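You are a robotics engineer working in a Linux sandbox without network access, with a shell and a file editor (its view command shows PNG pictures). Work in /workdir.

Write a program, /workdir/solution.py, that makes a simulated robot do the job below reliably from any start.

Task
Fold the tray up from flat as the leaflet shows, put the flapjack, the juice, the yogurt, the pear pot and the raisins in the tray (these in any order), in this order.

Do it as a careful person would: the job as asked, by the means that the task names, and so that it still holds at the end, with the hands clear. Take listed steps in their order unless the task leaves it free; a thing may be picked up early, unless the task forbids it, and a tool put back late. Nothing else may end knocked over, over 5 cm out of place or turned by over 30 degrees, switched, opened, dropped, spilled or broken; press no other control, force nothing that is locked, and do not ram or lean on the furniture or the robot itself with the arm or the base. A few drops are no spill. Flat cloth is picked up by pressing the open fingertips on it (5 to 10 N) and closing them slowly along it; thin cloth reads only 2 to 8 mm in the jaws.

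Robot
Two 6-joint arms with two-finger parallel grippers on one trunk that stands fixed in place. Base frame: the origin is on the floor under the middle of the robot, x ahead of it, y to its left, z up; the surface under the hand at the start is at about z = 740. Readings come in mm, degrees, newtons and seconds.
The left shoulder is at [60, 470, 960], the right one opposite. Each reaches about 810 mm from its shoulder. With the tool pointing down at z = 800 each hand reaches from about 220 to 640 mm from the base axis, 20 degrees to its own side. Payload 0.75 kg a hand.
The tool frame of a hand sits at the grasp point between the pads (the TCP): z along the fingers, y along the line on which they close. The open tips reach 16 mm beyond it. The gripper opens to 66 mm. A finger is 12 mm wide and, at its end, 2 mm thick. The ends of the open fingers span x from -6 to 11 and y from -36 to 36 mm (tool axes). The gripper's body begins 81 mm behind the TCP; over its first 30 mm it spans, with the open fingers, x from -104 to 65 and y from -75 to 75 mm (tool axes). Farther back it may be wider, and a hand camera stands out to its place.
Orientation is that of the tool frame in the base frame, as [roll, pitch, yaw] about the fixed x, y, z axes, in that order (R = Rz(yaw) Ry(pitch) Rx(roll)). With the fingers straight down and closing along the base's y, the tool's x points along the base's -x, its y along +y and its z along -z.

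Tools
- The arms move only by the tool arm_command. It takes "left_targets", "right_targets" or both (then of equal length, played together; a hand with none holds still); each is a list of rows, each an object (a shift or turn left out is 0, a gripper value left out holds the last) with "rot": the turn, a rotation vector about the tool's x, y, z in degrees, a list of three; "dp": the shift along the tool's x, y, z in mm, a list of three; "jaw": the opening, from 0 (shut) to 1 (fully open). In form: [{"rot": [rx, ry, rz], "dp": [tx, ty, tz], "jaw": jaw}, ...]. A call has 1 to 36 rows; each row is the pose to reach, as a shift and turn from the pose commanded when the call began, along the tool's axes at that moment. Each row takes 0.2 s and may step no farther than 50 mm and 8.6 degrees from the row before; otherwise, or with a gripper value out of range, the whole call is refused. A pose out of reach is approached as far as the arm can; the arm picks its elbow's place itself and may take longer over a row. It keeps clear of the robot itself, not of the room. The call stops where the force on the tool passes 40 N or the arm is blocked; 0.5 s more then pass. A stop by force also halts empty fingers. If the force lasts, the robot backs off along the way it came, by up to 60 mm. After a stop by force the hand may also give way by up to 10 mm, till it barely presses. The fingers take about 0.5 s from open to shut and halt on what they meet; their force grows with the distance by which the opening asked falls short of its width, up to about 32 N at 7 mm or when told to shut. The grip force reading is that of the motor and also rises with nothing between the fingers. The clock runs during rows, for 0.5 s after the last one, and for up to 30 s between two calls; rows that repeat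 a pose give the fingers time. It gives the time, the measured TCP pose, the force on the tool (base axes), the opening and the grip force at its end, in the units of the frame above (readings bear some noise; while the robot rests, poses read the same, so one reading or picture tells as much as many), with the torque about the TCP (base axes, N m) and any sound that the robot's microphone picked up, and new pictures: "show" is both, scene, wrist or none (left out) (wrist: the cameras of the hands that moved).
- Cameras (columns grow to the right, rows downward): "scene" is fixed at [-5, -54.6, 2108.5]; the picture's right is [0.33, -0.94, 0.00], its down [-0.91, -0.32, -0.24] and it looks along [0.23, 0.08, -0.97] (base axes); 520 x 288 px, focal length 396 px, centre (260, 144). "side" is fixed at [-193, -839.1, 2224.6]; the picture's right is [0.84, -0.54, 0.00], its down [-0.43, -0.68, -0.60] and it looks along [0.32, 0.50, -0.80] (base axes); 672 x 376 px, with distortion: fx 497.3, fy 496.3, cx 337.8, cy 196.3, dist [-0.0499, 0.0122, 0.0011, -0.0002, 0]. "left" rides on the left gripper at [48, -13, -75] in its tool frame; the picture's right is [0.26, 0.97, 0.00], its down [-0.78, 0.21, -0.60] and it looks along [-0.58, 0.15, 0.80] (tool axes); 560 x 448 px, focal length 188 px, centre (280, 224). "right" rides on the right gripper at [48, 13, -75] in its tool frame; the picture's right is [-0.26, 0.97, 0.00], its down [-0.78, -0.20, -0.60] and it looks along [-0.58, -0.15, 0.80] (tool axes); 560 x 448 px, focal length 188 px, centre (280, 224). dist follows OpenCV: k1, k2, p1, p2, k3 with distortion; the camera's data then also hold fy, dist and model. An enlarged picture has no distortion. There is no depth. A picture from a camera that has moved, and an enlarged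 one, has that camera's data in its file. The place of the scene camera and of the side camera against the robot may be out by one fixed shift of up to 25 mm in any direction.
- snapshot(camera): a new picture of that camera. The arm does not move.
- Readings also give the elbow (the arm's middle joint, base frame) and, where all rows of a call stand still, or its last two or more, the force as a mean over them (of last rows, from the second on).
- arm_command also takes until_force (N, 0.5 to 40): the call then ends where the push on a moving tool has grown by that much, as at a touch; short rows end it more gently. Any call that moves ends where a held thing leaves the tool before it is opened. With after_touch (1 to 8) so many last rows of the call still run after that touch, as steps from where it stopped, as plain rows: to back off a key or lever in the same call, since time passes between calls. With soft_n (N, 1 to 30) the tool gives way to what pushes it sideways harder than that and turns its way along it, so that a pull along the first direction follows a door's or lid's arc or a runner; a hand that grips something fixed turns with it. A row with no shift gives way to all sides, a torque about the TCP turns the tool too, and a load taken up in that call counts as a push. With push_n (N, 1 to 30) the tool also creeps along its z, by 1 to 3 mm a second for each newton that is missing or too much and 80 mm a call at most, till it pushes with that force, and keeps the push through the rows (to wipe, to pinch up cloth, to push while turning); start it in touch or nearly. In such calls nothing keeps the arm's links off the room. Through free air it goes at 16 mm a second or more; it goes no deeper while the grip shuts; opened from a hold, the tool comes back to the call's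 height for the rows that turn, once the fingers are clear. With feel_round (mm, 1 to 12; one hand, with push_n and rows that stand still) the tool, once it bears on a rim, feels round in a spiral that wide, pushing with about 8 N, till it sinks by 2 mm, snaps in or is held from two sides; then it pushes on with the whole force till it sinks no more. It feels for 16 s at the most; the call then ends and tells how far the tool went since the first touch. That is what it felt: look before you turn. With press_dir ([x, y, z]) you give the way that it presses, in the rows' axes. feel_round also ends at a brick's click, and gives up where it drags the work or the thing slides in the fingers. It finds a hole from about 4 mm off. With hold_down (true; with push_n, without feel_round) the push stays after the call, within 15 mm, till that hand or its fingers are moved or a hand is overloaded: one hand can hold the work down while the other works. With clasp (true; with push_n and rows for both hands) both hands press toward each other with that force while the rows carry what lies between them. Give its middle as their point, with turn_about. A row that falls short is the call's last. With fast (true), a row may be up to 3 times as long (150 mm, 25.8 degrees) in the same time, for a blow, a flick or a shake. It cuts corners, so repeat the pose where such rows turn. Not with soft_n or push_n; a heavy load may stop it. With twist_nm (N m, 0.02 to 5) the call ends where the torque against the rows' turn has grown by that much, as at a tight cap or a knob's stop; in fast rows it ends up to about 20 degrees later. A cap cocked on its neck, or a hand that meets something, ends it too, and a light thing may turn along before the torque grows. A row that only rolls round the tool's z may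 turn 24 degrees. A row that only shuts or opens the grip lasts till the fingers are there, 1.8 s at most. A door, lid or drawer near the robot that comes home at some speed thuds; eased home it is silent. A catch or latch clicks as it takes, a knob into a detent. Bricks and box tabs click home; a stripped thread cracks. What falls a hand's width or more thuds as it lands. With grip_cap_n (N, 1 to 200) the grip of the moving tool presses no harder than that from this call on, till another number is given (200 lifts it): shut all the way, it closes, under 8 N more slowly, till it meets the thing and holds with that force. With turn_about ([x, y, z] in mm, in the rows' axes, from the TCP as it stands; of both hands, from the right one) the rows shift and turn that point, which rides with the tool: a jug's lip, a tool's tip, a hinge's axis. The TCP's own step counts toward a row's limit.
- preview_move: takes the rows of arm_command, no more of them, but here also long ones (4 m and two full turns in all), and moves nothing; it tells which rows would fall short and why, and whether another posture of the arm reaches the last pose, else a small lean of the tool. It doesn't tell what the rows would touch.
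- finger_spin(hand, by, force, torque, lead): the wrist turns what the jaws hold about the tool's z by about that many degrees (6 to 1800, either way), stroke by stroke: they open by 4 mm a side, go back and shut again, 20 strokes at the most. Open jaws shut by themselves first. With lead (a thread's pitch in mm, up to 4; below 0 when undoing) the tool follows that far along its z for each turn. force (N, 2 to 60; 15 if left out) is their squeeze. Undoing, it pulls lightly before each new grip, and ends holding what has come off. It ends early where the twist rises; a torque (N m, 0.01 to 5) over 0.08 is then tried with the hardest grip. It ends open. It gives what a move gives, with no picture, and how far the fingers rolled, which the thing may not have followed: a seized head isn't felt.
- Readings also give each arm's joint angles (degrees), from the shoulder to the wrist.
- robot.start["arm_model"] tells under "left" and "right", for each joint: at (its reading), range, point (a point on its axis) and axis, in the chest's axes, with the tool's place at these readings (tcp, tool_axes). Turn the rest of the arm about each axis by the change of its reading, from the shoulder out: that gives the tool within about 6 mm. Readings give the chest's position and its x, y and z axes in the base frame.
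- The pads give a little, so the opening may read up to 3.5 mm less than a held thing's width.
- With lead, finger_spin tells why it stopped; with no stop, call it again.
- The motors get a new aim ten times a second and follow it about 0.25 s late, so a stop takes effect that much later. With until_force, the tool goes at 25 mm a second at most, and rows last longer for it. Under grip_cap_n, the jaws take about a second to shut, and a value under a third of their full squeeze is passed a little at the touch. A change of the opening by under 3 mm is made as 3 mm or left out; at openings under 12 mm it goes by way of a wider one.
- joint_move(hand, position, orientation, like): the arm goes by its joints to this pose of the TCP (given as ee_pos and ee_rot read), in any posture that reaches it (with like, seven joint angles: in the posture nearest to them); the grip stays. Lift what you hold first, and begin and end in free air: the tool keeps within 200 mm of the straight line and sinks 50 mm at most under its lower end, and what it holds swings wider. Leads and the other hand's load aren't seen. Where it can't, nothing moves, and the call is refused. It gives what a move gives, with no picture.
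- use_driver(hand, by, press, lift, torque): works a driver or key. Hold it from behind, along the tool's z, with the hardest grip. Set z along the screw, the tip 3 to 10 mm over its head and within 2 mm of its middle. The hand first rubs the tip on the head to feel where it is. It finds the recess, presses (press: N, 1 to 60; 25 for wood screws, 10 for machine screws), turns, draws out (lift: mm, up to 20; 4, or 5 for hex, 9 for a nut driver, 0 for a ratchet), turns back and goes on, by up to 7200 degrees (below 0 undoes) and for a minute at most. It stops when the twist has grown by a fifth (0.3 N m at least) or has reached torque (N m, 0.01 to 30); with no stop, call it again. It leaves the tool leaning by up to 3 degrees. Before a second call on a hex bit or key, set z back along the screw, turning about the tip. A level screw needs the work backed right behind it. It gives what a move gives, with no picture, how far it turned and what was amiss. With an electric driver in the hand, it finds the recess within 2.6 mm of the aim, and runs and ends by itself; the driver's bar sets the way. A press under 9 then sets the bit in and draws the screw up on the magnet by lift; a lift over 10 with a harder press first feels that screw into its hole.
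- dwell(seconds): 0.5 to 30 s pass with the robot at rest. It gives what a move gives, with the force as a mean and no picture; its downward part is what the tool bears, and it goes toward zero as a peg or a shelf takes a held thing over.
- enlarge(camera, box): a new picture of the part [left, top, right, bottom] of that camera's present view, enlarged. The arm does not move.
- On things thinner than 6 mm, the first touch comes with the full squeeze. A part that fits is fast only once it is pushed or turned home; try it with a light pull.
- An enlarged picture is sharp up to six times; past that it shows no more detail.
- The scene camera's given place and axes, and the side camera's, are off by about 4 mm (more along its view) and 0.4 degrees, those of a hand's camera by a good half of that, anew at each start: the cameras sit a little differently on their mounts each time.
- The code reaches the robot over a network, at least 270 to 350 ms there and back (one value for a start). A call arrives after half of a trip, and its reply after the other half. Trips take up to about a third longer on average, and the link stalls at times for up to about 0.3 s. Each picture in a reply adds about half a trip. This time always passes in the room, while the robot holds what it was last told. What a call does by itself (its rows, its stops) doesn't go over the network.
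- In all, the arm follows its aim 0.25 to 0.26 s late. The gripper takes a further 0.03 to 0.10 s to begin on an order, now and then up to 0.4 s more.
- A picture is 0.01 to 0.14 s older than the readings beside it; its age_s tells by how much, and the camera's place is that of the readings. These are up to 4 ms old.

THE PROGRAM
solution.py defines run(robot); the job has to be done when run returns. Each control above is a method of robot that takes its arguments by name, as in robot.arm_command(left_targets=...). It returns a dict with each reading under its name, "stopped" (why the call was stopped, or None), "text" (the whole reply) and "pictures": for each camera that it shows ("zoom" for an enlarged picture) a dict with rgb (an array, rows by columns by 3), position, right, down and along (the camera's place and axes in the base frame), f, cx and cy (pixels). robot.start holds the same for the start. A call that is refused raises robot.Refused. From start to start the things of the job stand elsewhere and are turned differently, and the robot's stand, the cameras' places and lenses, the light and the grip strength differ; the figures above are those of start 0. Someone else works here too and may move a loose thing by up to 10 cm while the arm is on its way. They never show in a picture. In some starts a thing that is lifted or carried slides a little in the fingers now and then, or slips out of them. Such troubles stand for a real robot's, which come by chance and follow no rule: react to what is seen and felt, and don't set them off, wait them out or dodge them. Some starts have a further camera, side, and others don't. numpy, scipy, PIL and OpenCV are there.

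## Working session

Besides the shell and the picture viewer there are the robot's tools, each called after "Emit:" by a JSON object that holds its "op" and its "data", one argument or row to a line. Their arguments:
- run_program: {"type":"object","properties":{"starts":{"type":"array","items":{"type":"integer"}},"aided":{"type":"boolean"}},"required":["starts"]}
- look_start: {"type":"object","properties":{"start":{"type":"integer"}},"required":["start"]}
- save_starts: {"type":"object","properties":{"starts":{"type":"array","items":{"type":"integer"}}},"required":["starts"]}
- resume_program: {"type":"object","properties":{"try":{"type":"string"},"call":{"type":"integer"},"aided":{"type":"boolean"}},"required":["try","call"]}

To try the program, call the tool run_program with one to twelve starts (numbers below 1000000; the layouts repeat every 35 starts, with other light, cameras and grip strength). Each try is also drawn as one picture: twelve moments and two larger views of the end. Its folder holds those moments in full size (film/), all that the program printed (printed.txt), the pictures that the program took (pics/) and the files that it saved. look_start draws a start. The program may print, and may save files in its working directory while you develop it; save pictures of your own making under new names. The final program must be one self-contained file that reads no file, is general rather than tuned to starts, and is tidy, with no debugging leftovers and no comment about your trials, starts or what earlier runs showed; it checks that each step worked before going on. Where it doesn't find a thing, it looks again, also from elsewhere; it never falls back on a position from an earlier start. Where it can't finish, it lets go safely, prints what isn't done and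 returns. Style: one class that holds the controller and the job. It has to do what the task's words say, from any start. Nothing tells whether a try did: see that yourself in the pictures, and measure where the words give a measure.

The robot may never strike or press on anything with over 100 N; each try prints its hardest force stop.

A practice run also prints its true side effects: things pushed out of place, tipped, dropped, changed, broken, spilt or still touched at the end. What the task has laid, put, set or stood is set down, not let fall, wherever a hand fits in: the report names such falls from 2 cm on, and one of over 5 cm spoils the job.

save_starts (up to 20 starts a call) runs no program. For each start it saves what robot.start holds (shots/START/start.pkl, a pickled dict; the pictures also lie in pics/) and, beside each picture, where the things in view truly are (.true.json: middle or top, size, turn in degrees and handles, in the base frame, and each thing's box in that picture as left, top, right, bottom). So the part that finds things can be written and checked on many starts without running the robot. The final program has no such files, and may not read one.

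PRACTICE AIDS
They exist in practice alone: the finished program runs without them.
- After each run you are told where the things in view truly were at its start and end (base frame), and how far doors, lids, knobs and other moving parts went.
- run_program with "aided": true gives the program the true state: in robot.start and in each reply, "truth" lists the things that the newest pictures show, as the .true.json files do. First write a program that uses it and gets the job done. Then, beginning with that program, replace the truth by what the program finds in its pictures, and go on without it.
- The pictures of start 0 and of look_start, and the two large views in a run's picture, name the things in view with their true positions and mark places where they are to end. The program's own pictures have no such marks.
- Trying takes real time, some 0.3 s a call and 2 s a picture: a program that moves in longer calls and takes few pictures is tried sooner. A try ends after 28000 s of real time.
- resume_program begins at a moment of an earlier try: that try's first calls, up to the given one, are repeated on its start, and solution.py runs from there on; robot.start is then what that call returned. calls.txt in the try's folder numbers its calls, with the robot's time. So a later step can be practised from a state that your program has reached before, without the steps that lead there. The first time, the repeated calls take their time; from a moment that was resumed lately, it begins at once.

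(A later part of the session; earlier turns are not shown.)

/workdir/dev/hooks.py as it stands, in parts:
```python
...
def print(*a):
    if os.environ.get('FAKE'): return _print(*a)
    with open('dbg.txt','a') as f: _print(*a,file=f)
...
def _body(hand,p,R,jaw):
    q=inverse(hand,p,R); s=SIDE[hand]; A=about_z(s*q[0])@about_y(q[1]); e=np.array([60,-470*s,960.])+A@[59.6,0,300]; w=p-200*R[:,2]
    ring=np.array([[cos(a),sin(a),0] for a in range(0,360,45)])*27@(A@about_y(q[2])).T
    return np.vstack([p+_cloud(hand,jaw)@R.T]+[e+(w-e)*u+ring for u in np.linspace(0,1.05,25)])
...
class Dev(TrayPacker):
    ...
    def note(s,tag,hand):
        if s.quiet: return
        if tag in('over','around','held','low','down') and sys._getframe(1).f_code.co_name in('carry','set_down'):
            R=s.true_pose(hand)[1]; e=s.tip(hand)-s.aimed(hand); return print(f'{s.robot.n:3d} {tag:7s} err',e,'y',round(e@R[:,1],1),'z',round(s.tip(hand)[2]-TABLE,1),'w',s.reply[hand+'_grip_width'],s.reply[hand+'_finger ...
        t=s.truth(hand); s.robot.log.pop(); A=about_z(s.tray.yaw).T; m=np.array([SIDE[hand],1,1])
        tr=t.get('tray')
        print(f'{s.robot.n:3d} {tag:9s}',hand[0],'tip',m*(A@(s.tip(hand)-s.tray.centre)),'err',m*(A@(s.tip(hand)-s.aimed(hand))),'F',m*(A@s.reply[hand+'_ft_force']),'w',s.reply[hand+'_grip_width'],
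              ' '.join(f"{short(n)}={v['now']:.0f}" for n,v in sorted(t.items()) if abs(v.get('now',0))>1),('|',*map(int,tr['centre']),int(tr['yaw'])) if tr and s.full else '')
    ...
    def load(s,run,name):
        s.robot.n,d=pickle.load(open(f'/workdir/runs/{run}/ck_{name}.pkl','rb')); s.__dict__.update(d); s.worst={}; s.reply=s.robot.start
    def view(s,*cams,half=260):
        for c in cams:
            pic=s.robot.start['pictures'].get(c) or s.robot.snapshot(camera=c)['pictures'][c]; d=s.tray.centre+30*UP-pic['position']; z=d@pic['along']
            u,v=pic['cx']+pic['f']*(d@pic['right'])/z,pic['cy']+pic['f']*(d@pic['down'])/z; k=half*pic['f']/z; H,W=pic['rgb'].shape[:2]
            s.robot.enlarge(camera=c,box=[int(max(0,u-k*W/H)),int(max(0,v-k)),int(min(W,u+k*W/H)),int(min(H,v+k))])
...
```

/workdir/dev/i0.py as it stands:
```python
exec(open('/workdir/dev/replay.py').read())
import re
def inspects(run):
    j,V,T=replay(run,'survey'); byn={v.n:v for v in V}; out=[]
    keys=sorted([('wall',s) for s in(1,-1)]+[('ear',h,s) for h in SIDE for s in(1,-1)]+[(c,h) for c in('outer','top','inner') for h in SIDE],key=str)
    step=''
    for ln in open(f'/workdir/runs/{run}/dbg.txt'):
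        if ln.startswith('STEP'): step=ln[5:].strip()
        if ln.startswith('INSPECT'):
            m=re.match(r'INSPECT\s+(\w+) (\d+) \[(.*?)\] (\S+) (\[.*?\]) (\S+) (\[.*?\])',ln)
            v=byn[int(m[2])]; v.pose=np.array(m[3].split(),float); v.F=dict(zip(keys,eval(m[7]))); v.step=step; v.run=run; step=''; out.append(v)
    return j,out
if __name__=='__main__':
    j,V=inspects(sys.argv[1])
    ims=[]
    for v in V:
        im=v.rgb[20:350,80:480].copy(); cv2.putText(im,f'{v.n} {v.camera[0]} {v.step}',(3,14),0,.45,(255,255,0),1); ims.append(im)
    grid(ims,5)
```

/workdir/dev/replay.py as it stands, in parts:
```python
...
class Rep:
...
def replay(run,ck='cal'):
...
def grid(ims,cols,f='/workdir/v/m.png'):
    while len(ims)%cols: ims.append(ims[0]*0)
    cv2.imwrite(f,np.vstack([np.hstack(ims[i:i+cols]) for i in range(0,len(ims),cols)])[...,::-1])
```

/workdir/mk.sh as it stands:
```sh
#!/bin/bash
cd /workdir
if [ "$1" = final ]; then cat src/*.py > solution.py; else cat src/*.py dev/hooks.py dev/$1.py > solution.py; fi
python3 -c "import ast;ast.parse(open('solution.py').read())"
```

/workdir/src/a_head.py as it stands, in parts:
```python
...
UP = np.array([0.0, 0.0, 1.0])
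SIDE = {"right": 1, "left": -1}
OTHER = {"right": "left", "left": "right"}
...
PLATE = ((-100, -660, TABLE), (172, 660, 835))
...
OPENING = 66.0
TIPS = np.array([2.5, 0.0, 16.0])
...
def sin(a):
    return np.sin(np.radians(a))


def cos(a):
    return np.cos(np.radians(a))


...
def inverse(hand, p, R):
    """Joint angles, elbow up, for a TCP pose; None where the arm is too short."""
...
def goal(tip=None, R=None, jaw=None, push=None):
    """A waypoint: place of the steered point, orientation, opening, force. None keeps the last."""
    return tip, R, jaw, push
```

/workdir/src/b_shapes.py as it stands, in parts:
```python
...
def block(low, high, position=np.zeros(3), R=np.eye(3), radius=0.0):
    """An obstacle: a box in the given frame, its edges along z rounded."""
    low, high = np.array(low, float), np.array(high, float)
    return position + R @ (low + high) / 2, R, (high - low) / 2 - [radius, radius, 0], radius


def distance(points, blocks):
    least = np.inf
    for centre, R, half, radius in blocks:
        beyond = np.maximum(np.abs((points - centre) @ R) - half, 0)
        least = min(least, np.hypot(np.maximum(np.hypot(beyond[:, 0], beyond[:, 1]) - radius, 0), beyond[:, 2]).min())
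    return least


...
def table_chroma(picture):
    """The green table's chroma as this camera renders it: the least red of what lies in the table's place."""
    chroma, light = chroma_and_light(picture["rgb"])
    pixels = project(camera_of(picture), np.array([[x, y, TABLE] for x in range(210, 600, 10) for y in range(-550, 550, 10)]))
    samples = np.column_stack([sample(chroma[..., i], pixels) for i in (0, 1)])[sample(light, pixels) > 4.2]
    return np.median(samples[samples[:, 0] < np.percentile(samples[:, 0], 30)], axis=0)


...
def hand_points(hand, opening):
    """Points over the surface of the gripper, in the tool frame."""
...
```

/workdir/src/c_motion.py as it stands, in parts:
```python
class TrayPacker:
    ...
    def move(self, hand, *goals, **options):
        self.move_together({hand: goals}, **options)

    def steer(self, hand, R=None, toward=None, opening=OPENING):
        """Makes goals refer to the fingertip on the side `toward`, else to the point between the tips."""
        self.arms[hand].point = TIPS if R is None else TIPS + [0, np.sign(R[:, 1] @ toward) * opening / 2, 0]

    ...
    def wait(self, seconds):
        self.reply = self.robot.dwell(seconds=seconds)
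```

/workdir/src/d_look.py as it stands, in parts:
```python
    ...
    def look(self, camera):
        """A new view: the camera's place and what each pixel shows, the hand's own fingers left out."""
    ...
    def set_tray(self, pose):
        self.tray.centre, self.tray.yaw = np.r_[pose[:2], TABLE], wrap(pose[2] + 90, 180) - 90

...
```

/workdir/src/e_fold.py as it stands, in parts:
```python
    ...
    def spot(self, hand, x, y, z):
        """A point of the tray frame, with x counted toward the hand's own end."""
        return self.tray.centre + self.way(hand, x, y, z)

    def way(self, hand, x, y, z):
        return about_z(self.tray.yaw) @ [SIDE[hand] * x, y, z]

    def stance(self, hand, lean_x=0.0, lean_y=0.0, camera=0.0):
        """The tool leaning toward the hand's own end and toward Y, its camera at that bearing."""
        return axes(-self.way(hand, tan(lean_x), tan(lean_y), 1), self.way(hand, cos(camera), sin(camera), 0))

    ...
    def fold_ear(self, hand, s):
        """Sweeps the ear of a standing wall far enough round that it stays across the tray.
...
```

```bash
cd /workdir && cat > /tmp/st.py <<'EOF'
exec(open('/workdir/dev/replay.py').read())
exec(open('/workdir/dev/hooks.py').read().split('def true_folds')[0]); print=_print
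np.set_printoptions(precision=0)
r=Rep(); r.start=pickle.load(open('/workdir/shots/1/start.pkl','rb')); j=TrayPacker(r)
for name,LX,LY,W in [('old',20,0,0),('open0',20,0,66),('open5',20,5,66),('open8',20,8,66)]:
  print(name)
  for h,s in product(SIDE,(1,-1)):
    out=[]
    for c in ([373,-60,-90],[405,-30,-90],[373,-30,-90],[405,-60,-90],[405,-60,-94],[405,-60,-86],[373,-60,-94],[373,-60,-86]):
        j.set_tray(c); Q=[]; G=[]
        o=OTHER[h]; Ro=j.stance(o,25,0,180); tree=cKDTree(_body(o,j.spot(o,*((5,20) if h=='right' else (30,0)),5)-Ro@TIPS,Ro,24))
        for a in np.r_[-42,np.linspace(-25,130,14)]:
            K=[-25,11,35,70,100]; R=j.stance(h,LX,s*LY); pt=TIPS+[0,np.sign(R[:,1]@j.way(h,0,s,0))*W/2,0]
            p=j.spot(h,110+52*cos(a),s*(80-52*sin(a)),np.interp(a,K,[32,12,23,33,37]))-R@pt
            q=inverse(h,p,R); Q.append(q if q is not None else np.zeros(6)); G.append([distance(p+hand_points(h,W)@R.T,[block(*PLATE)]),tree.query(_body(h,p,R,W))[0].min() if q is not None else 0,606-np.linalg.norm(p-200*R[:,2]-[60,-470*SIDE[h],960])])
        Q=np.array(Q); out.append([Q[:,2].min(),Q[:,4].min(),-np.abs(Q[:,3]).max(),-np.abs(Q[:,5]).max(),-np.abs(np.diff(Q,axis=0)).max(),*np.min(G,0)])
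    print('  ',h,s,'q3 q5 -q4 -q6 -step plate hands reach',np.min(out,0))
EOF
python3 /tmp/st.py; grep -n "def fold_ear" -A14 dev/src_bak_054/e_fold.py; cat dev/replay.py dev/sub.py last.sh sum.sh
```

```text
old
   right 1 q3 q5 -q4 -q6 -step plate hands reach [ 75.  33. -32. -90.  -5. 143.  53.  91.]
   right -1 q3 q5 -q4 -q6 -step plate hands reach [103.  18. -49. -99.  -4.  17.  65. 183.]
   left 1 q3 q5 -q4 -q6 -step plate hands reach [ 50.  38. -26. -73.  -8. 143.  65.  34.]
   left -1 q3 q5 -q4 -q6 -step plate hands reach [ 82.  23. -34. -73.  -4.  17.  67. 112.]
open0
   right 1 q3 q5 -q4 -q6 -step plate hands reach [ 85.  30. -34. -92.  -5. 111.  53. 122.]
   right -1 q3 q5 -q4 -q6 -step plate hands reach [ 96.  21. -43. -97.  -3.  34.  53. 159.]
   left 1 q3 q5 -q4 -q6 -step plate hands reach [ 64.  34. -27. -74.  -6. 111.  65.  62.]
   left -1 q3 q5 -q4 -q6 -step plate hands reach [ 74.  25. -32. -73.  -3.  34.  65.  89.]
open5
   right 1 q3 q5 -q4 -q6 -step plate hands reach [ 80.  37. -33. -89.  -5. 120.  53. 105.]
   right -1 q3 q5 -q4 -q6 -step plate hands reach [ 100.   15.  -46. -101.   -5.   26.   60.  172.]
   left 1 q3 q5 -q4 -q6 -step plate hands reach [ 57.  40. -28. -73.  -7. 120.  66.  47.]
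   left -1 q3 q5 -q4 -q6 -step plate hands reach [ 78.  20. -29. -72.  -4.  26.  68. 101.]
open8
   right 1 q3 q5 -q4 -q6 -step plate hands reach [ 76.  41. -33. -87.  -5. 126.  53.  95.]
   right -1 q3 q5 -q4 -q6 -step plate hands reach [ 102.   11.  -48. -104.   -6.   22.   60.  180.]
   left 1 q3 q5 -q4 -q6 -step plate hands reach [ 52.  44. -29. -72.  -8. 126.  67.  37.]
   left -1 q3 q5 -q4 -q6 -step plate hands reach [ 81.  17. -26. -70.  -5.  22.  69. 109.]
87:    def fold_ear(self, hand, s):
88-        """Sweeps the ear of a standing wall far enough round that it stays across the tray."""
89-        def beside(a):
90-            return goal(self.spot(hand, 110 + 52 * cos(a), s * (82 - 52 * sin(a)), 32))
91-        self.steer(hand)
92-        self.move(hand, goal(beside(-38)[0] + 70 * UP, self.stance(hand, 20), 0), beside(-38), free=True)
93-        self.move(hand, *map(beside, np.linspace(-25, 130, 14)))
94-        self.note("ear over", hand)
95-        self.wait(2)
96-        self.move(hand, *map(beside, np.linspace(120, 55, 6)), goal(beside(55)[0] + 70 * UP))
97-
98-    def raise_end(self, hand):
99-        """Curls the end flap up with one fingertip, gets under its outer wall and pushes that upright."""
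100-        def around(pivot, r, a):
101-            return goal(self.spot(hand, pivot + r * cos(a), 0, 1.4 + r * sin(a)))
import sys,glob,pickle,time
exec(''.join(open(f).read() for f in sorted(glob.glob('/workdir/src/*.py'))).replace('self.setup()','pass'))
np.set_printoptions(precision=1, suppress=True, linewidth=200, legacy="1.25")
class Rep:
    def snapshot(s,camera): return s.cur
def replay(run,ck='cal'):
    st,log=pickle.load(open(f'/workdir/runs/{run}/log.pkl','rb')); r=Rep(); r.start=st
    n,d=pickle.load(open(f'/workdir/runs/{run}/ck_{ck}.pkl','rb'))
    j=TrayPacker.__new__(TrayPacker); j.robot=r; j.__dict__.update(d); j.chroma={c:table_chroma(p) for c,p in st['pictures'].items()} if 'scene' in st.get('pictures',{}) else j.chroma; V=[]; T={}
    for n,k,kw,rep in log:
        T.update({t['name']:t for t in rep.get('truth',[])})
        if k=='snapshot' and kw['camera'] in SIDE:
            r.cur=rep; h=kw['camera']; j.arms[h].jaw=rep.get(h+'_grip_width',66); v=j.look(h); v.n=n; v.rgb=rep['pictures'][h]['rgb']; v.truth={t['name']:t for t in rep.get('truth',[])}; V.append(v)
    return j,V,T
def draw(v,parts,col=(255,255,0),im=None,k=2):
    if im is None: im=cv2.resize(v.rgb,None,fx=k,fy=k,interpolation=cv2.INTER_CUBIC)
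    for p in parts: cv2.polylines(im,[cv2.convexHull((((np.clip(project(v,p),-1e4,1e4)+.5)*k-.5)*16).astype(np.int32))],1,col,1,16,4)
    return im
def grid(ims,cols,f='/workdir/v/m.png'):
    while len(ims)%cols: ims.append(ims[0]*0)
    cv2.imwrite(f,np.vstack([np.hstack(ims[i:i+cols]) for i in range(0,len(ims),cols)])[...,::-1])
def sub(f,a,b):
    f='/workdir/'+f; s=open(f).read(); assert s.count(a)==1,(f,a,s.count(a)); open(f,'w').write(s.replace(a,b))
#!/bin/bash
cd /workdir; n=$(ls runs | tail -1 | cut -d_ -f1); for d in runs/${n}_*; do echo "--- $d"; cut -c1-${W:-190} $d/dbg.txt | grep -E "${1:-.}"; done
#!/bin/bash
date; W=170 /workdir/last.sh "SETBACK|STEP|HEIGHT|END|MOVED|BLANK|!!|Not done${1:+|$1}" | sed -E "s/; the commanded.*//; s/[()',]//g" | awk '/^STEP/{printf "%s:%s%s ",$2,substr($3,1,1),$4; next}{print}'
```

```bash
cd /workdir && python3 - <<'EOF'
import re
s=open('src/e_fold.py').read()
a=s.index('    def fold_ear'); b=s.index('    def raise_end')
s=s[:a]+'''    def fold_ear(self, hand, s):
        """Sweeps the ear of a standing wall far enough round that it stays across the tray.

        The pad pushes low and rises on the way, which keeps the ear's corner from digging into the flap.
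        """
        def beside(a):
            return goal(self.spot(hand, 110 + 52 * cos(a), s * (80 - 52 * sin(a)), np.interp(a, [5, 100], [14, 36])))
        R = self.stance(hand, 20, 3 * s)
        self.steer(hand, R, self.way(hand, 0, s, 0))
        self.move(hand, goal(beside(-55)[0] + 85 * UP, R, OPENING), beside(-55), free=True)
        self.move(hand, *map(beside, np.linspace(-38, 130, 15)), until_force=24)
        self.note("ear over", hand)
        self.wait(2)
        self.move(hand, *map(beside, np.linspace(120, 55, 6)), goal(beside(55)[0] + 75 * UP))

'''+s[b:]
open('src/e_fold.py','w').write(s)
EOF
cat > dev/k1.py <<'EOF'
def exp(j):
    j.load('055_start13','263'); hand='right'; s=-1; self=j; j.full=True
    def beside(a):
        return goal(self.spot(hand, 110 + 52 * cos(a), s * (80 - 52 * sin(a)), np.interp(a, [5, 100], [14, 36])))
    R = self.stance(hand, 20, 3 * s)
    self.steer(hand, R, self.way(hand, 0, s, 0))
    self.move(hand, goal(beside(-55)[0] + 85 * UP, R, OPENING), beside(-55), free=True); j.note('down',hand)
    A=np.linspace(-38, 130, 15)
    for k in range(0,15,2):
        self.move(hand, *map(beside, A[k:k+2]),until_force=24); j.note(str(round(A[k:k+2][-1])),hand)
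    self.wait(2)
    self.move(hand, *map(beside, np.linspace(120, 55, 6)), goal(beside(55)[0] + 75 * UP)); j.note('end',hand); j.view('side')
EOF
./mk.sh k1
```

```text
(no output)
```

Emit:
{"op": "resume_program", "data": {
  "try": "055_start13",
  "call": 263,
  "aided": true
}}

```text
start 13: the program ran to its end; ended at 527 s after 23 calls; force stops 0; side effects: togo is still touched; picture: runs/058_start13/film.png
truly, at the start (base frame, mm): tray middle [483.0, -32.0, 741.0], turned -88.0 degrees; flapjack middle [406.0, -369.0, 751.0], turned 130.0 degrees; tray inside top [487.0, -32.0, 743.0], turned -88.0 degrees; juice middle [372.0, 257.0, 792.0], turned 19.0 degrees; yogurt middle [612.0, -283.0, 783.0], turned -141.0 degrees; pear pot middle [333.0, -54.0, 764.0], turned 161.0 degrees; raisins middle [631.0, 182.0, 776.0], turned 12.0 degrees; tray left front ear middle [375.0, 108.0, 741.0], turned to 0.0 degrees (shut 90.0, open 0.0); tray front wall middle [380.0, -36.0, 741.0], turned to 0.0 degrees (shut 90.0, open 0.0); tray left outer wall middle [477.0, 108.0, 741.0], turned to 0.0 degrees (shut 90.0, open 0.0); tray left wall top middle [476.0, 138.0, 741.0], turned to 0.0 degrees (shut 90.0, open 0.0); tray right front ear middle [387.0, -180.0, 741.0], turned to 0.0 degrees (shut 90.0, open 0.0); tray left inner wall middle [475.0, 167.0, 741.0], turned to 0.0 degrees (shut 90.0, open 0.0); tray right wall top middle [490.0, -202.0, 741.0], turned to 0.0 degrees (shut 90.0, open 0.0); tray right outer wall middle [488.0, -172.0, 741.0], turned to 0.0 degrees (shut 90.0, open 0.0); tray right inner wall middle [491.0, -231.0, 741.0], turned to 0.0 degrees (shut 90.0, open 0.0)
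truly, at the end (base frame, mm): tray middle [391.0, -40.0, 741.0], turned -91.0 degrees; flapjack middle [397.0, -481.0, 751.0], turned 129.0 degrees; tray inside top [395.0, -40.0, 743.0], turned -91.0 degrees; juice middle [378.0, 381.0, 792.0], turned 20.0 degrees; yogurt middle [519.0, -481.0, 783.0], turned -141.0 degrees; pear pot middle [280.0, -382.0, 764.0], turned 161.0 degrees; raisins middle [519.0, 360.0, 776.0], turned 12.0 degrees; tray back wall middle [472.0, -41.0, 768.0], turned to 81.0 degrees (shut 90.0, open 0.0); tray front wall middle [313.0, -39.0, 768.0], turned to 86.1 degrees (shut 90.0, open 0.0); tray right front ear middle [346.0, -155.0, 769.0], turned to 80.9 degrees (shut 90.0, open 0.0); tray right back ear middle [437.0, -155.0, 772.0], turned to 82.4 degrees (shut 90.0, open 0.0); tray right outer wall middle [390.0, -180.0, 742.0], turned to 0.1 degrees (shut 90.0, open 0.0); tray right wall top middle [389.0, -210.0, 742.0], turned to 0.2 degrees (shut 90.0, open 0.0); tray left outer wall middle [393.0, 100.0, 742.0], turned to 0.0 degrees (shut 90.0, open 0.0); tray right inner wall middle [389.0, -239.0, 742.0], turned to -0.0 degrees (shut 90.0, open 0.0); tray left back ear middle [480.0, 103.0, 765.0], turned to -11.0 degrees (shut 90.0, open 0.0)
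truly, parts that move: tray left front ear turns from 90 (shut) to 0 (open) degrees: 0 at the start, -25.8 to 0 on the way, -25.8 at the end; tray front wall turns from 90 (shut) to 0 (open) degrees: 0 at the start, 0 to 90.4 on the way, 86.1 at the end; tray left outer wall turns from 90 (shut) to 0 (open) degrees: 0 at the start, 0 to 0 on the way, 0 at the end; tray left wall top turns from 90 (shut) to 0 (open) degrees: 0 at the start, 0 to 0 on the way, -0 at the end; tray right front ear turns from 90 (shut) to 0 (open) degrees: 0 at the start, -25.8 to 141 on the way, 80.9 at the end; tray left inner wall turns from 90 (shut) to 0 (open) degrees: 0 at the start, 0 to 0 on the way, -0 at the end; tray right wall top turns from 90 (shut) to 0 (open) degrees: 0 at the start, 0 to 0.2 on the way, 0.2 at the end; tray right outer wall turns from 90 (shut) to 0 (open) degrees: 0 at the start, 0 to 0.1 on the way, 0.1 at the end
```

```bash
cd /workdir && W=230 ./last.sh
```

```text
--- runs/058_start13
265 down      r tip [ 138.5 -119.8   14.2] err [-1.3  2.8  0.2] F [-0.9  1.3  0.8] w 65.6 bw=82 fw=90 lbe=-11 rbe=82 rfe=-26 ('|', 391, -40, 741, -91)
267 -26       r tip [155.9 -99.4  14.6] err [-0.8  3.4  0.6] F [ 1.1 -3.   2. ] w 65.8 bw=82 fw=90 lbe=-11 rbe=82 rfe=-20 ('|', 391, -40, 741, -91)
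269 -2        r tip [161.2 -79.5  15. ] err [-0.7  2.3  1. ] F [ 2.1 -3.8  1.6] w 65.8 bw=82 fw=90 lbe=-11 rbe=82 ('|', 391, -40, 741, -91)
271 22        r tip [157.5 -59.   18.9] err [-0.7  1.5  0.9] F [ 1.7 -3.7  1.5] w 65.8 bw=82 fw=90 lbe=-11 rbe=82 rfe=25 ('|', 391, -40, 741, -91)
273 46        r tip [145.  -42.1  24. ] err [-1.1  0.5  0.5] F [ 3.2 -4.1  0.6] w 65.8 bw=82 fw=89 lbe=-11 rbe=82 rfe=52 ('|', 391, -40, 741, -91)
275 70        r tip [127.2 -30.4  28.8] err [-0.6  0.8 -0.3] F [ 2.7 -3.6  1.7] w 65.8 bw=82 fw=89 lbe=-11 rbe=82 rfe=78 ('|', 391, -40, 741, -91)
277 94        r tip [106.8 -27.7  34.8] err [0.4 0.4 0.2] F [ 4.3 -4.   0.7] w 65.8 bw=82 fw=88 lbe=-11 rbe=105 rfe=103 ('|', 391, -40, 741, -91)
279 118       r tip [ 85.6 -32.5  36.1] err [-0.   1.6  0.1] F [ 4.1 -2.9  1.8] w 65.6 bw=82 fw=88 lbe=-11 rbe=125 rfe=129 ('|', 391, -40, 741, -91)
281 130       r tip [ 75.9 -38.1  36.3] err [-0.6  2.1  0.3] F [ 3.6 -2.8  2.6] w 65.6 bw=82 fw=88 lbe=-11 rbe=129 rfe=141 ('|', 391, -40, 741, -91)
284 end       r tip [140.1 -35.2  99.9] err [ 0.3  2.2 -0.7] F [ 0.1 -0.1 -2.5] w 65.6 bw=81 fw=86 lbe=-11 rbe=82 rfe=81 ('|', 391, -40, 741, -91)
```

```bash
cd /workdir && nproc && cat > dev/i1.py <<'EOF'
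__name__='x'; exec(open('/workdir/dev/i0.py').read())
def triples(run):
    j,V,T=replay(run,'survey'); byn={v.n:v for v in V}; _,I=inspects(run); out=[]
    for v in I:
        W=[byn[k] for k in sorted(byn) if k<=v.n][-3:]
        out.append(SimpleNamespace(views=W,F=v.F,pose=v.pose,step=v.step,n=v.n,hand=v.camera))
    return j,out
EOF
cat > /tmp/a.py <<'EOF'
exec(open('/workdir/dev/i1.py').read())
j,I=triples('055_start13')
for i,t in enumerate(I): print(i,t.n,t.hand,t.step,t.pose,{''.join(map(str,k)).replace('right','R').replace('left','L'):v for k,v in t.F.items() if v})
ims=[]
for i in (1,2,3,9,10):
    t=I[i]
    for v in t.views: ims.append(v.rgb[0:340,40:520].copy())
grid(ims,3)
EOF
python3 /tmp/a.py
```

```text
2bash:  3812 Killed                     python3 /tmp/a.py
```

View /workdir/v/m.png

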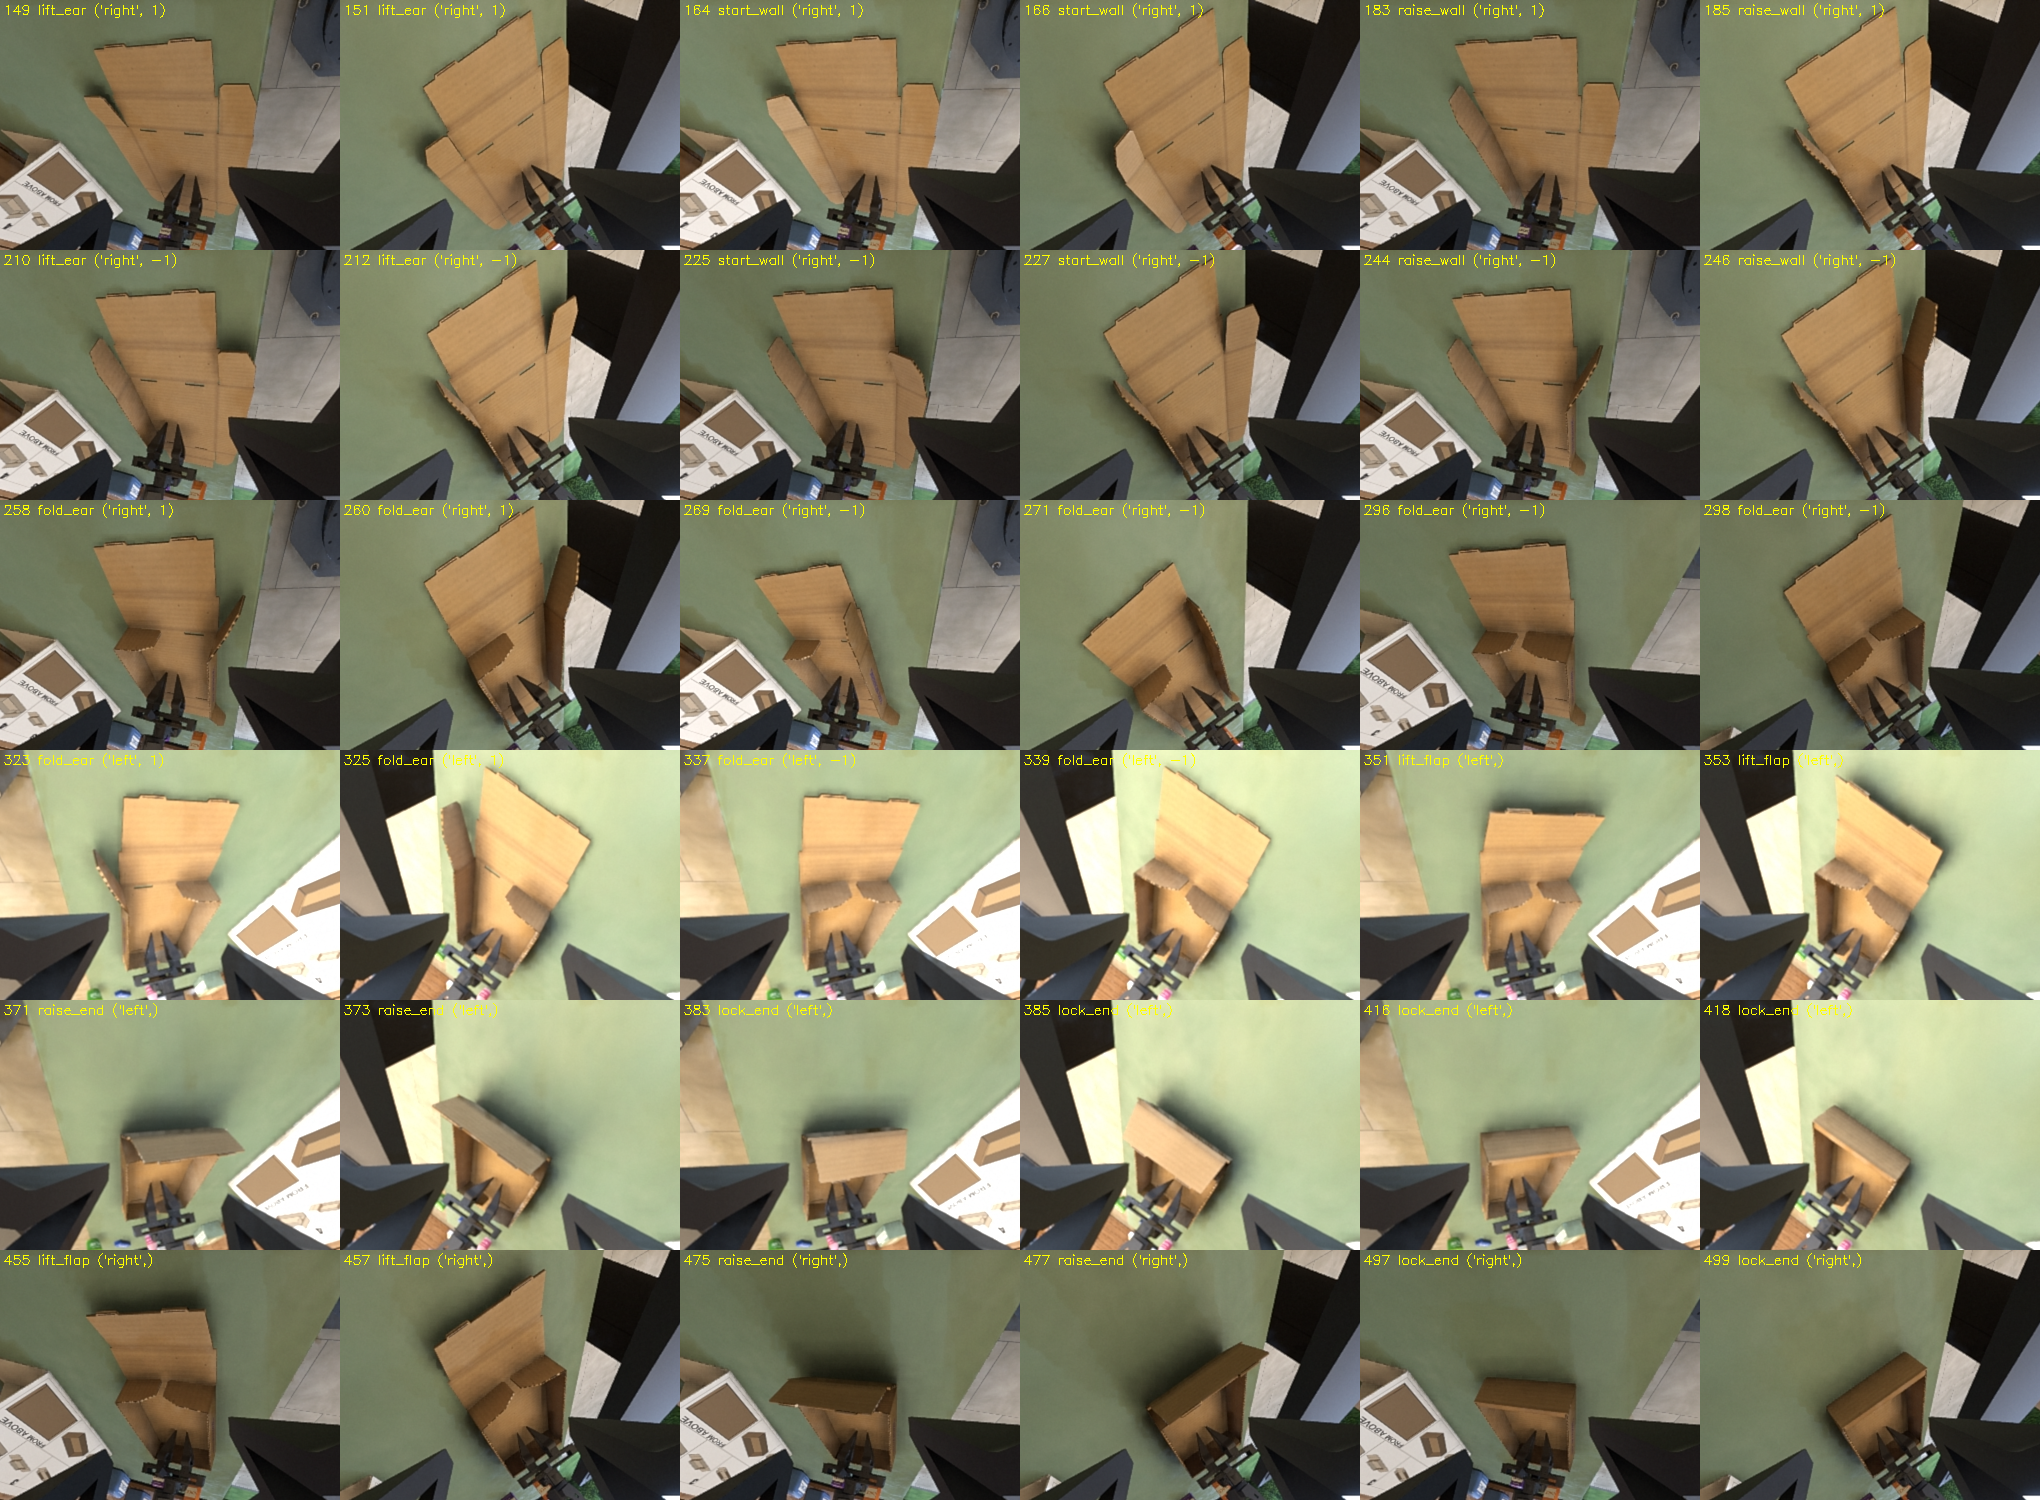

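```bash
cd /workdir && free -m && mkdir -p data && cat > dev/i1.py <<'EOF'
# light data sets of the inspections: python3 dev/i1.py RUN...
exec(open('/workdir/dev/replay.py').read())
import re,os
KEYS=sorted([('wall',s) for s in(1,-1)]+[('ear',h,s) for h in SIDE for s in(1,-1)]+[(c,h) for c in('outer','top','inner') for h in SIDE],key=str)
def extract(run):
    st,log=pickle.load(open(f'/workdir/runs/{run}/log.pkl','rb')); n,d=pickle.load(open(f'/workdir/runs/{run}/ck_slid.pkl','rb'))
    d['chroma']={c:table_chroma(p) for c,p in st['pictures'].items()}
    byn={n:rep for n,k,kw,rep in log}; out=[]; step=''
    for ln in open(f'/workdir/runs/{run}/dbg.txt'):
        if ln.startswith('STEP'): step=ln[5:].strip()
        if ln.startswith('SETBACK'): step+=' SETBACK'
        if ln.startswith('INSPECT'):
            m=re.match(r'INSPECT\s+(\w+) (\d+) \[(.*?)\] (\S+) (\[.*?\]) (\S+) (\[.*?\])',ln); h=m[1]; n=int(m[2])
            reps=[byn[k] for k in (n-4,n-2,n) if k in byn and h in byn[k]['pictures']]
            out.append(SimpleNamespace(reps=reps,hand=h,n=n,pose=np.array(m[3].split(),float),centre=eval(m[5]),yaw=float(m[6]),F=dict(zip(KEYS,eval(m[7]))),step=step,run=run)); step=''
    pickle.dump((d,out),open(f'/workdir/data/{run}.pkl','wb')); print(run,len(out),len(out[0].reps),list(out[0].reps[0]))
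def dataset(run):
    d,out=pickle.load(open(f'/workdir/data/{run}.pkl','rb')); j=TrayPacker.__new__(TrayPacker); j.robot=Rep(); j.__dict__.update(d); return j,out
def views_of(j,t):
    V=[]
    for rep in t.reps: j.robot.cur=rep; j.arms[t.hand].jaw=66; v=j.look(t.hand); v.rgb=rep['pictures'][t.hand]['rgb']; V.append(v)
    return V
if __name__=='__main__' and sys.argv[0].endswith('i1.py'):
    for r in sys.argv[1:]: extract(r)
EOF
python3 dev/i1.py 055_start13 054_start15 054_start23 054_start3
cat > /tmp/a.py <<'EOF'
exec(open('/workdir/dev/i1.py').read())
j,I=dataset('055_start13')
for i,t in enumerate(I): print(i,t.n,t.hand,t.step,t.pose,t.centre[:2],t.yaw,{''.join(map(str,k)).replace('right','R').replace('left','L'):v for k,v in t.F.items() if v})
ims=[]
for i in (5,14,16,19,21):
    for v in views_of(j,I[i])[::2]: ims+= [v.rgb[0:340,60:500].copy(),np.uint8(np.dstack([v.masks['tray'],v.masks['table'],1-v.open])*255)[0:340,60:500]]
grid(ims,4)
EOF
python3 /tmp/a.py
```

```text
               total        used        free      shared  buff/cache   available
Mem:            3984         261        3811          13          72        3723
Swap:              0           0           0
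055_start13 26 3 ['stopped', 'text', 'taken', 'truth', 'pictures']
054_start15 22 1 ['stopped', 'text', 'taken', 'truth', 'pictures']
054_start23 22 1 ['stopped', 'text', 'taken', 'truth', 'pictures']
054_start3 22 1 ['stopped', 'text', 'taken', 'truth', 'pictures']
0 139 right  [394.4 -45.9 -90.6] [392.0, -47.0] -91.0 {}
1 153 right lift_ear ('right', 1) [394.2 -43.5 -89.8] [392.0, -45.0] -90.0 {'earR1': 39}
2 168 right start_wall ('right', 1) [394.5 -43.6 -90. ] [392.0, -45.0] -90.0 {'earR1': 13, 'wall1': 22}
3 187 right raise_wall ('right', 1) [392.9 -43.9 -90.2] [391.0, -45.0] -91.0 {'earL1': -11, 'earR1': -20, 'wall1': 86}
4 200 right  [392.6 -42.3 -90.3] [390.0, -44.0] -91.0 {'earL1': -11, 'earR1': -12, 'wall1': 86}
5 214 right lift_ear ('right', -1) [392.3 -39.5 -90.8] [390.0, -41.0] -91.0 {'earL1': -11, 'earR-1': 41, 'earR1': -12, 'wall1': 86}
6 229 right start_wall ('right', -1) [393.  -39.2 -90.9] [390.0, -41.0] -91.0 {'earL1': -11, 'earR-1': 16, 'earR1': -12, 'wall-1': 23, 'wall1': 86}
7 248 right raise_wall ('right', -1) [394.4 -39.2 -90.4] [391.0, -40.0] -91.0 {'earL-1': -26, 'earL1': -11, 'earR-1': -30, 'earR1': -12, 'wall-1': 90, 'wall1': 86}
8 262 right fold_ear ('right', 1) [394.4 -38.7 -90.4] [391.0, -40.0] -91.0 {'earL-1': -26, 'earL1': -11, 'earR-1': -26, 'earR1': 82, 'wall-1': 90, 'wall1': 82}
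9 273 right fold_ear ('right', -1) SETBACK [430.3 -13.6 -84. ] [428.0, -14.0] -84.0 {'earL-1': -26, 'earL1': -11, 'earR-1': 5, 'earR1': 82, 'outerL': 1, 'wall-1': 91, 'wall1': 82}
10 286 right  [428.6 -10.9 -84. ] [426.0, -11.0] -84.0 {'earL-1': -26, 'earL1': -11, 'earR-1': 5, 'earR1': 82, 'outerL': 1, 'wall-1': 90, 'wall1': 82}
11 300 right fold_ear ('right', -1) [430.3  -8.  -83. ] [427.0, -9.0] -83.0 {'earL-1': -26, 'earL1': -11, 'earR-1': 83, 'earR1': 82, 'innerR': 1, 'topR': 1, 'wall-1': 88, 'wall1': 82}
12 313 left  [429.8  -8.4 -83. ] [427.0, -10.0] -83.0 {'earL-1': -26, 'earL1': -11, 'earR-1': 83, 'earR1': 82, 'innerR': 1, 'topR': 1, 'wall-1': 88, 'wall1': 82}
13 327 left fold_ear ('left', 1) [429.6  -8.7 -83.1] [427.0, -10.0] -83.0 {'earL-1': -26, 'earL1': 80, 'earR-1': 83, 'earR1': 82, 'innerR': 1, 'topR': 1, 'wall-1': 88, 'wall1': 83}
14 341 left fold_ear ('left', -1) [429.4  -9.  -83.1] [427.0, -10.0] -83.0 {'earL-1': 83, 'earL1': 80, 'earR-1': 83, 'earR1': 82, 'innerR': 1, 'topR': 1, 'wall-1': 89, 'wall1': 83}
15 355 left lift_flap ('left',) [429.7 -11.2 -83.4] [427.0, -12.0] -84.0 {'earL-1': 83, 'earL1': 80, 'earR-1': 82, 'earR1': 82, 'innerL': 22, 'innerR': 1, 'topL': 36, 'topR': 1, 'wall-1': 89, 'wall1': 83}
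16 375 left raise_end ('left',) [429.6 -12.2 -83.6] [427.0, -12.0] -84.0 {'earL-1': 85, 'earL1': 80, 'earR-1': 82, 'earR1': 82, 'innerL': 8, 'innerR': 1, 'outerL': 90, 'topL': 15, 'topR': 1, 'wall-1': 86, 'wall1': 81}
17 387 left lock_end ('left',) SETBACK [429.1  -0.1 -83.5] [427.0, -13.0] -84.0 {'earL-1': 85, 'earL1': 85, 'earR-1': 82, 'earR1': 82, 'innerL': 8, 'innerR': 1, 'outerL': 90, 'outerR': 1, 'topL': 15, 'topR': 1, 'wall-1': 86, 'wall1': 86}
18 400 left  [429.6 -12.6 -83.5] [427.0, -14.0] -84.0 {'earL-1': 84, 'earL1': 85, 'earR-1': 82, 'earR1': 82, 'innerL': 8, 'innerR': 1, 'outerL': 51, 'outerR': 1, 'topL': 15, 'topR': 1, 'wall-1': 86, 'wall1': 86}
19 420 left lock_end ('left',) [428.9 -13.3 -83.6] [426.0, -14.0] -84.0 {'earL-1': 90, 'earL1': 90, 'earR-1': 82, 'earR1': 82, 'innerL': 98, 'innerR': 1, 'outerL': 90, 'topL': 82, 'topR': 1, 'wall-1': 88, 'wall1': 88}
20 432 left  [429.  -13.7 -83.6] [426.0, -14.0] -84.0 {'earL-1': 90, 'earL1': 90, 'earR-1': 82, 'earR1': 82, 'innerL': 90, 'innerR': 1, 'outerL': 90, 'topL': 90, 'topR': 1, 'wall-1': 88, 'wall1': 88}
21 445 right  [428.  -11.9 -83.7] [424.0, -13.0] -84.0 {'earL-1': 90, 'earL1': 90, 'earR-1': 82, 'earR1': 82, 'innerL': 90, 'innerR': 1, 'outerL': 90, 'topL': 90, 'topR': 1, 'wall-1': 88, 'wall1': 88}
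22 459 right lift_flap ('right',) [427.4 -10.2 -83.2] [424.0, -10.0] -83.0 {'earL-1': 90, 'earL1': 90, 'earR-1': 82, 'earR1': 82, 'innerL': 90, 'innerR': 17, 'outerL': 90, 'topL': 90, 'topR': 40, 'wall-1': 88, 'wall1': 88}
23 479 right raise_end ('right',) [427.1 -10.2 -83.2] [424.0, -10.0] -83.0 {'earL-1': 90, 'earL1': 90, 'earR-1': 86, 'earR1': 86, 'innerL': 90, 'innerR': 5, 'outerL': 89, 'outerR': 90, 'topL': 90, 'topR': 18, 'wall-1': 88, 'wall1': 88}
24 501 right lock_end ('right',) [426.8 -11.1 -83.4] [423.0, -10.0] -84.0 {'earL-1': 90, 'earL1': 90, 'earR-1': 90, 'earR1': 90, 'innerL': 90, 'innerR': 98, 'outerL': 90, 'outerR': 90, 'topL': 90, 'topR': 81, 'wall-1': 89, 'wall1': 89}
25 513 right  [426.8 -11.  -83.4] [423.0, -10.0] -84.0 {'earL-1': 90, 'earL1': 90, 'earR-1': 90, 'earR1': 90, 'innerL': 90, 'innerR': 89, 'outerL': 90, 'outerR': 90, 'topL': 90, 'topR': 91, 'wall-1': 89, 'wall1': 89}
```

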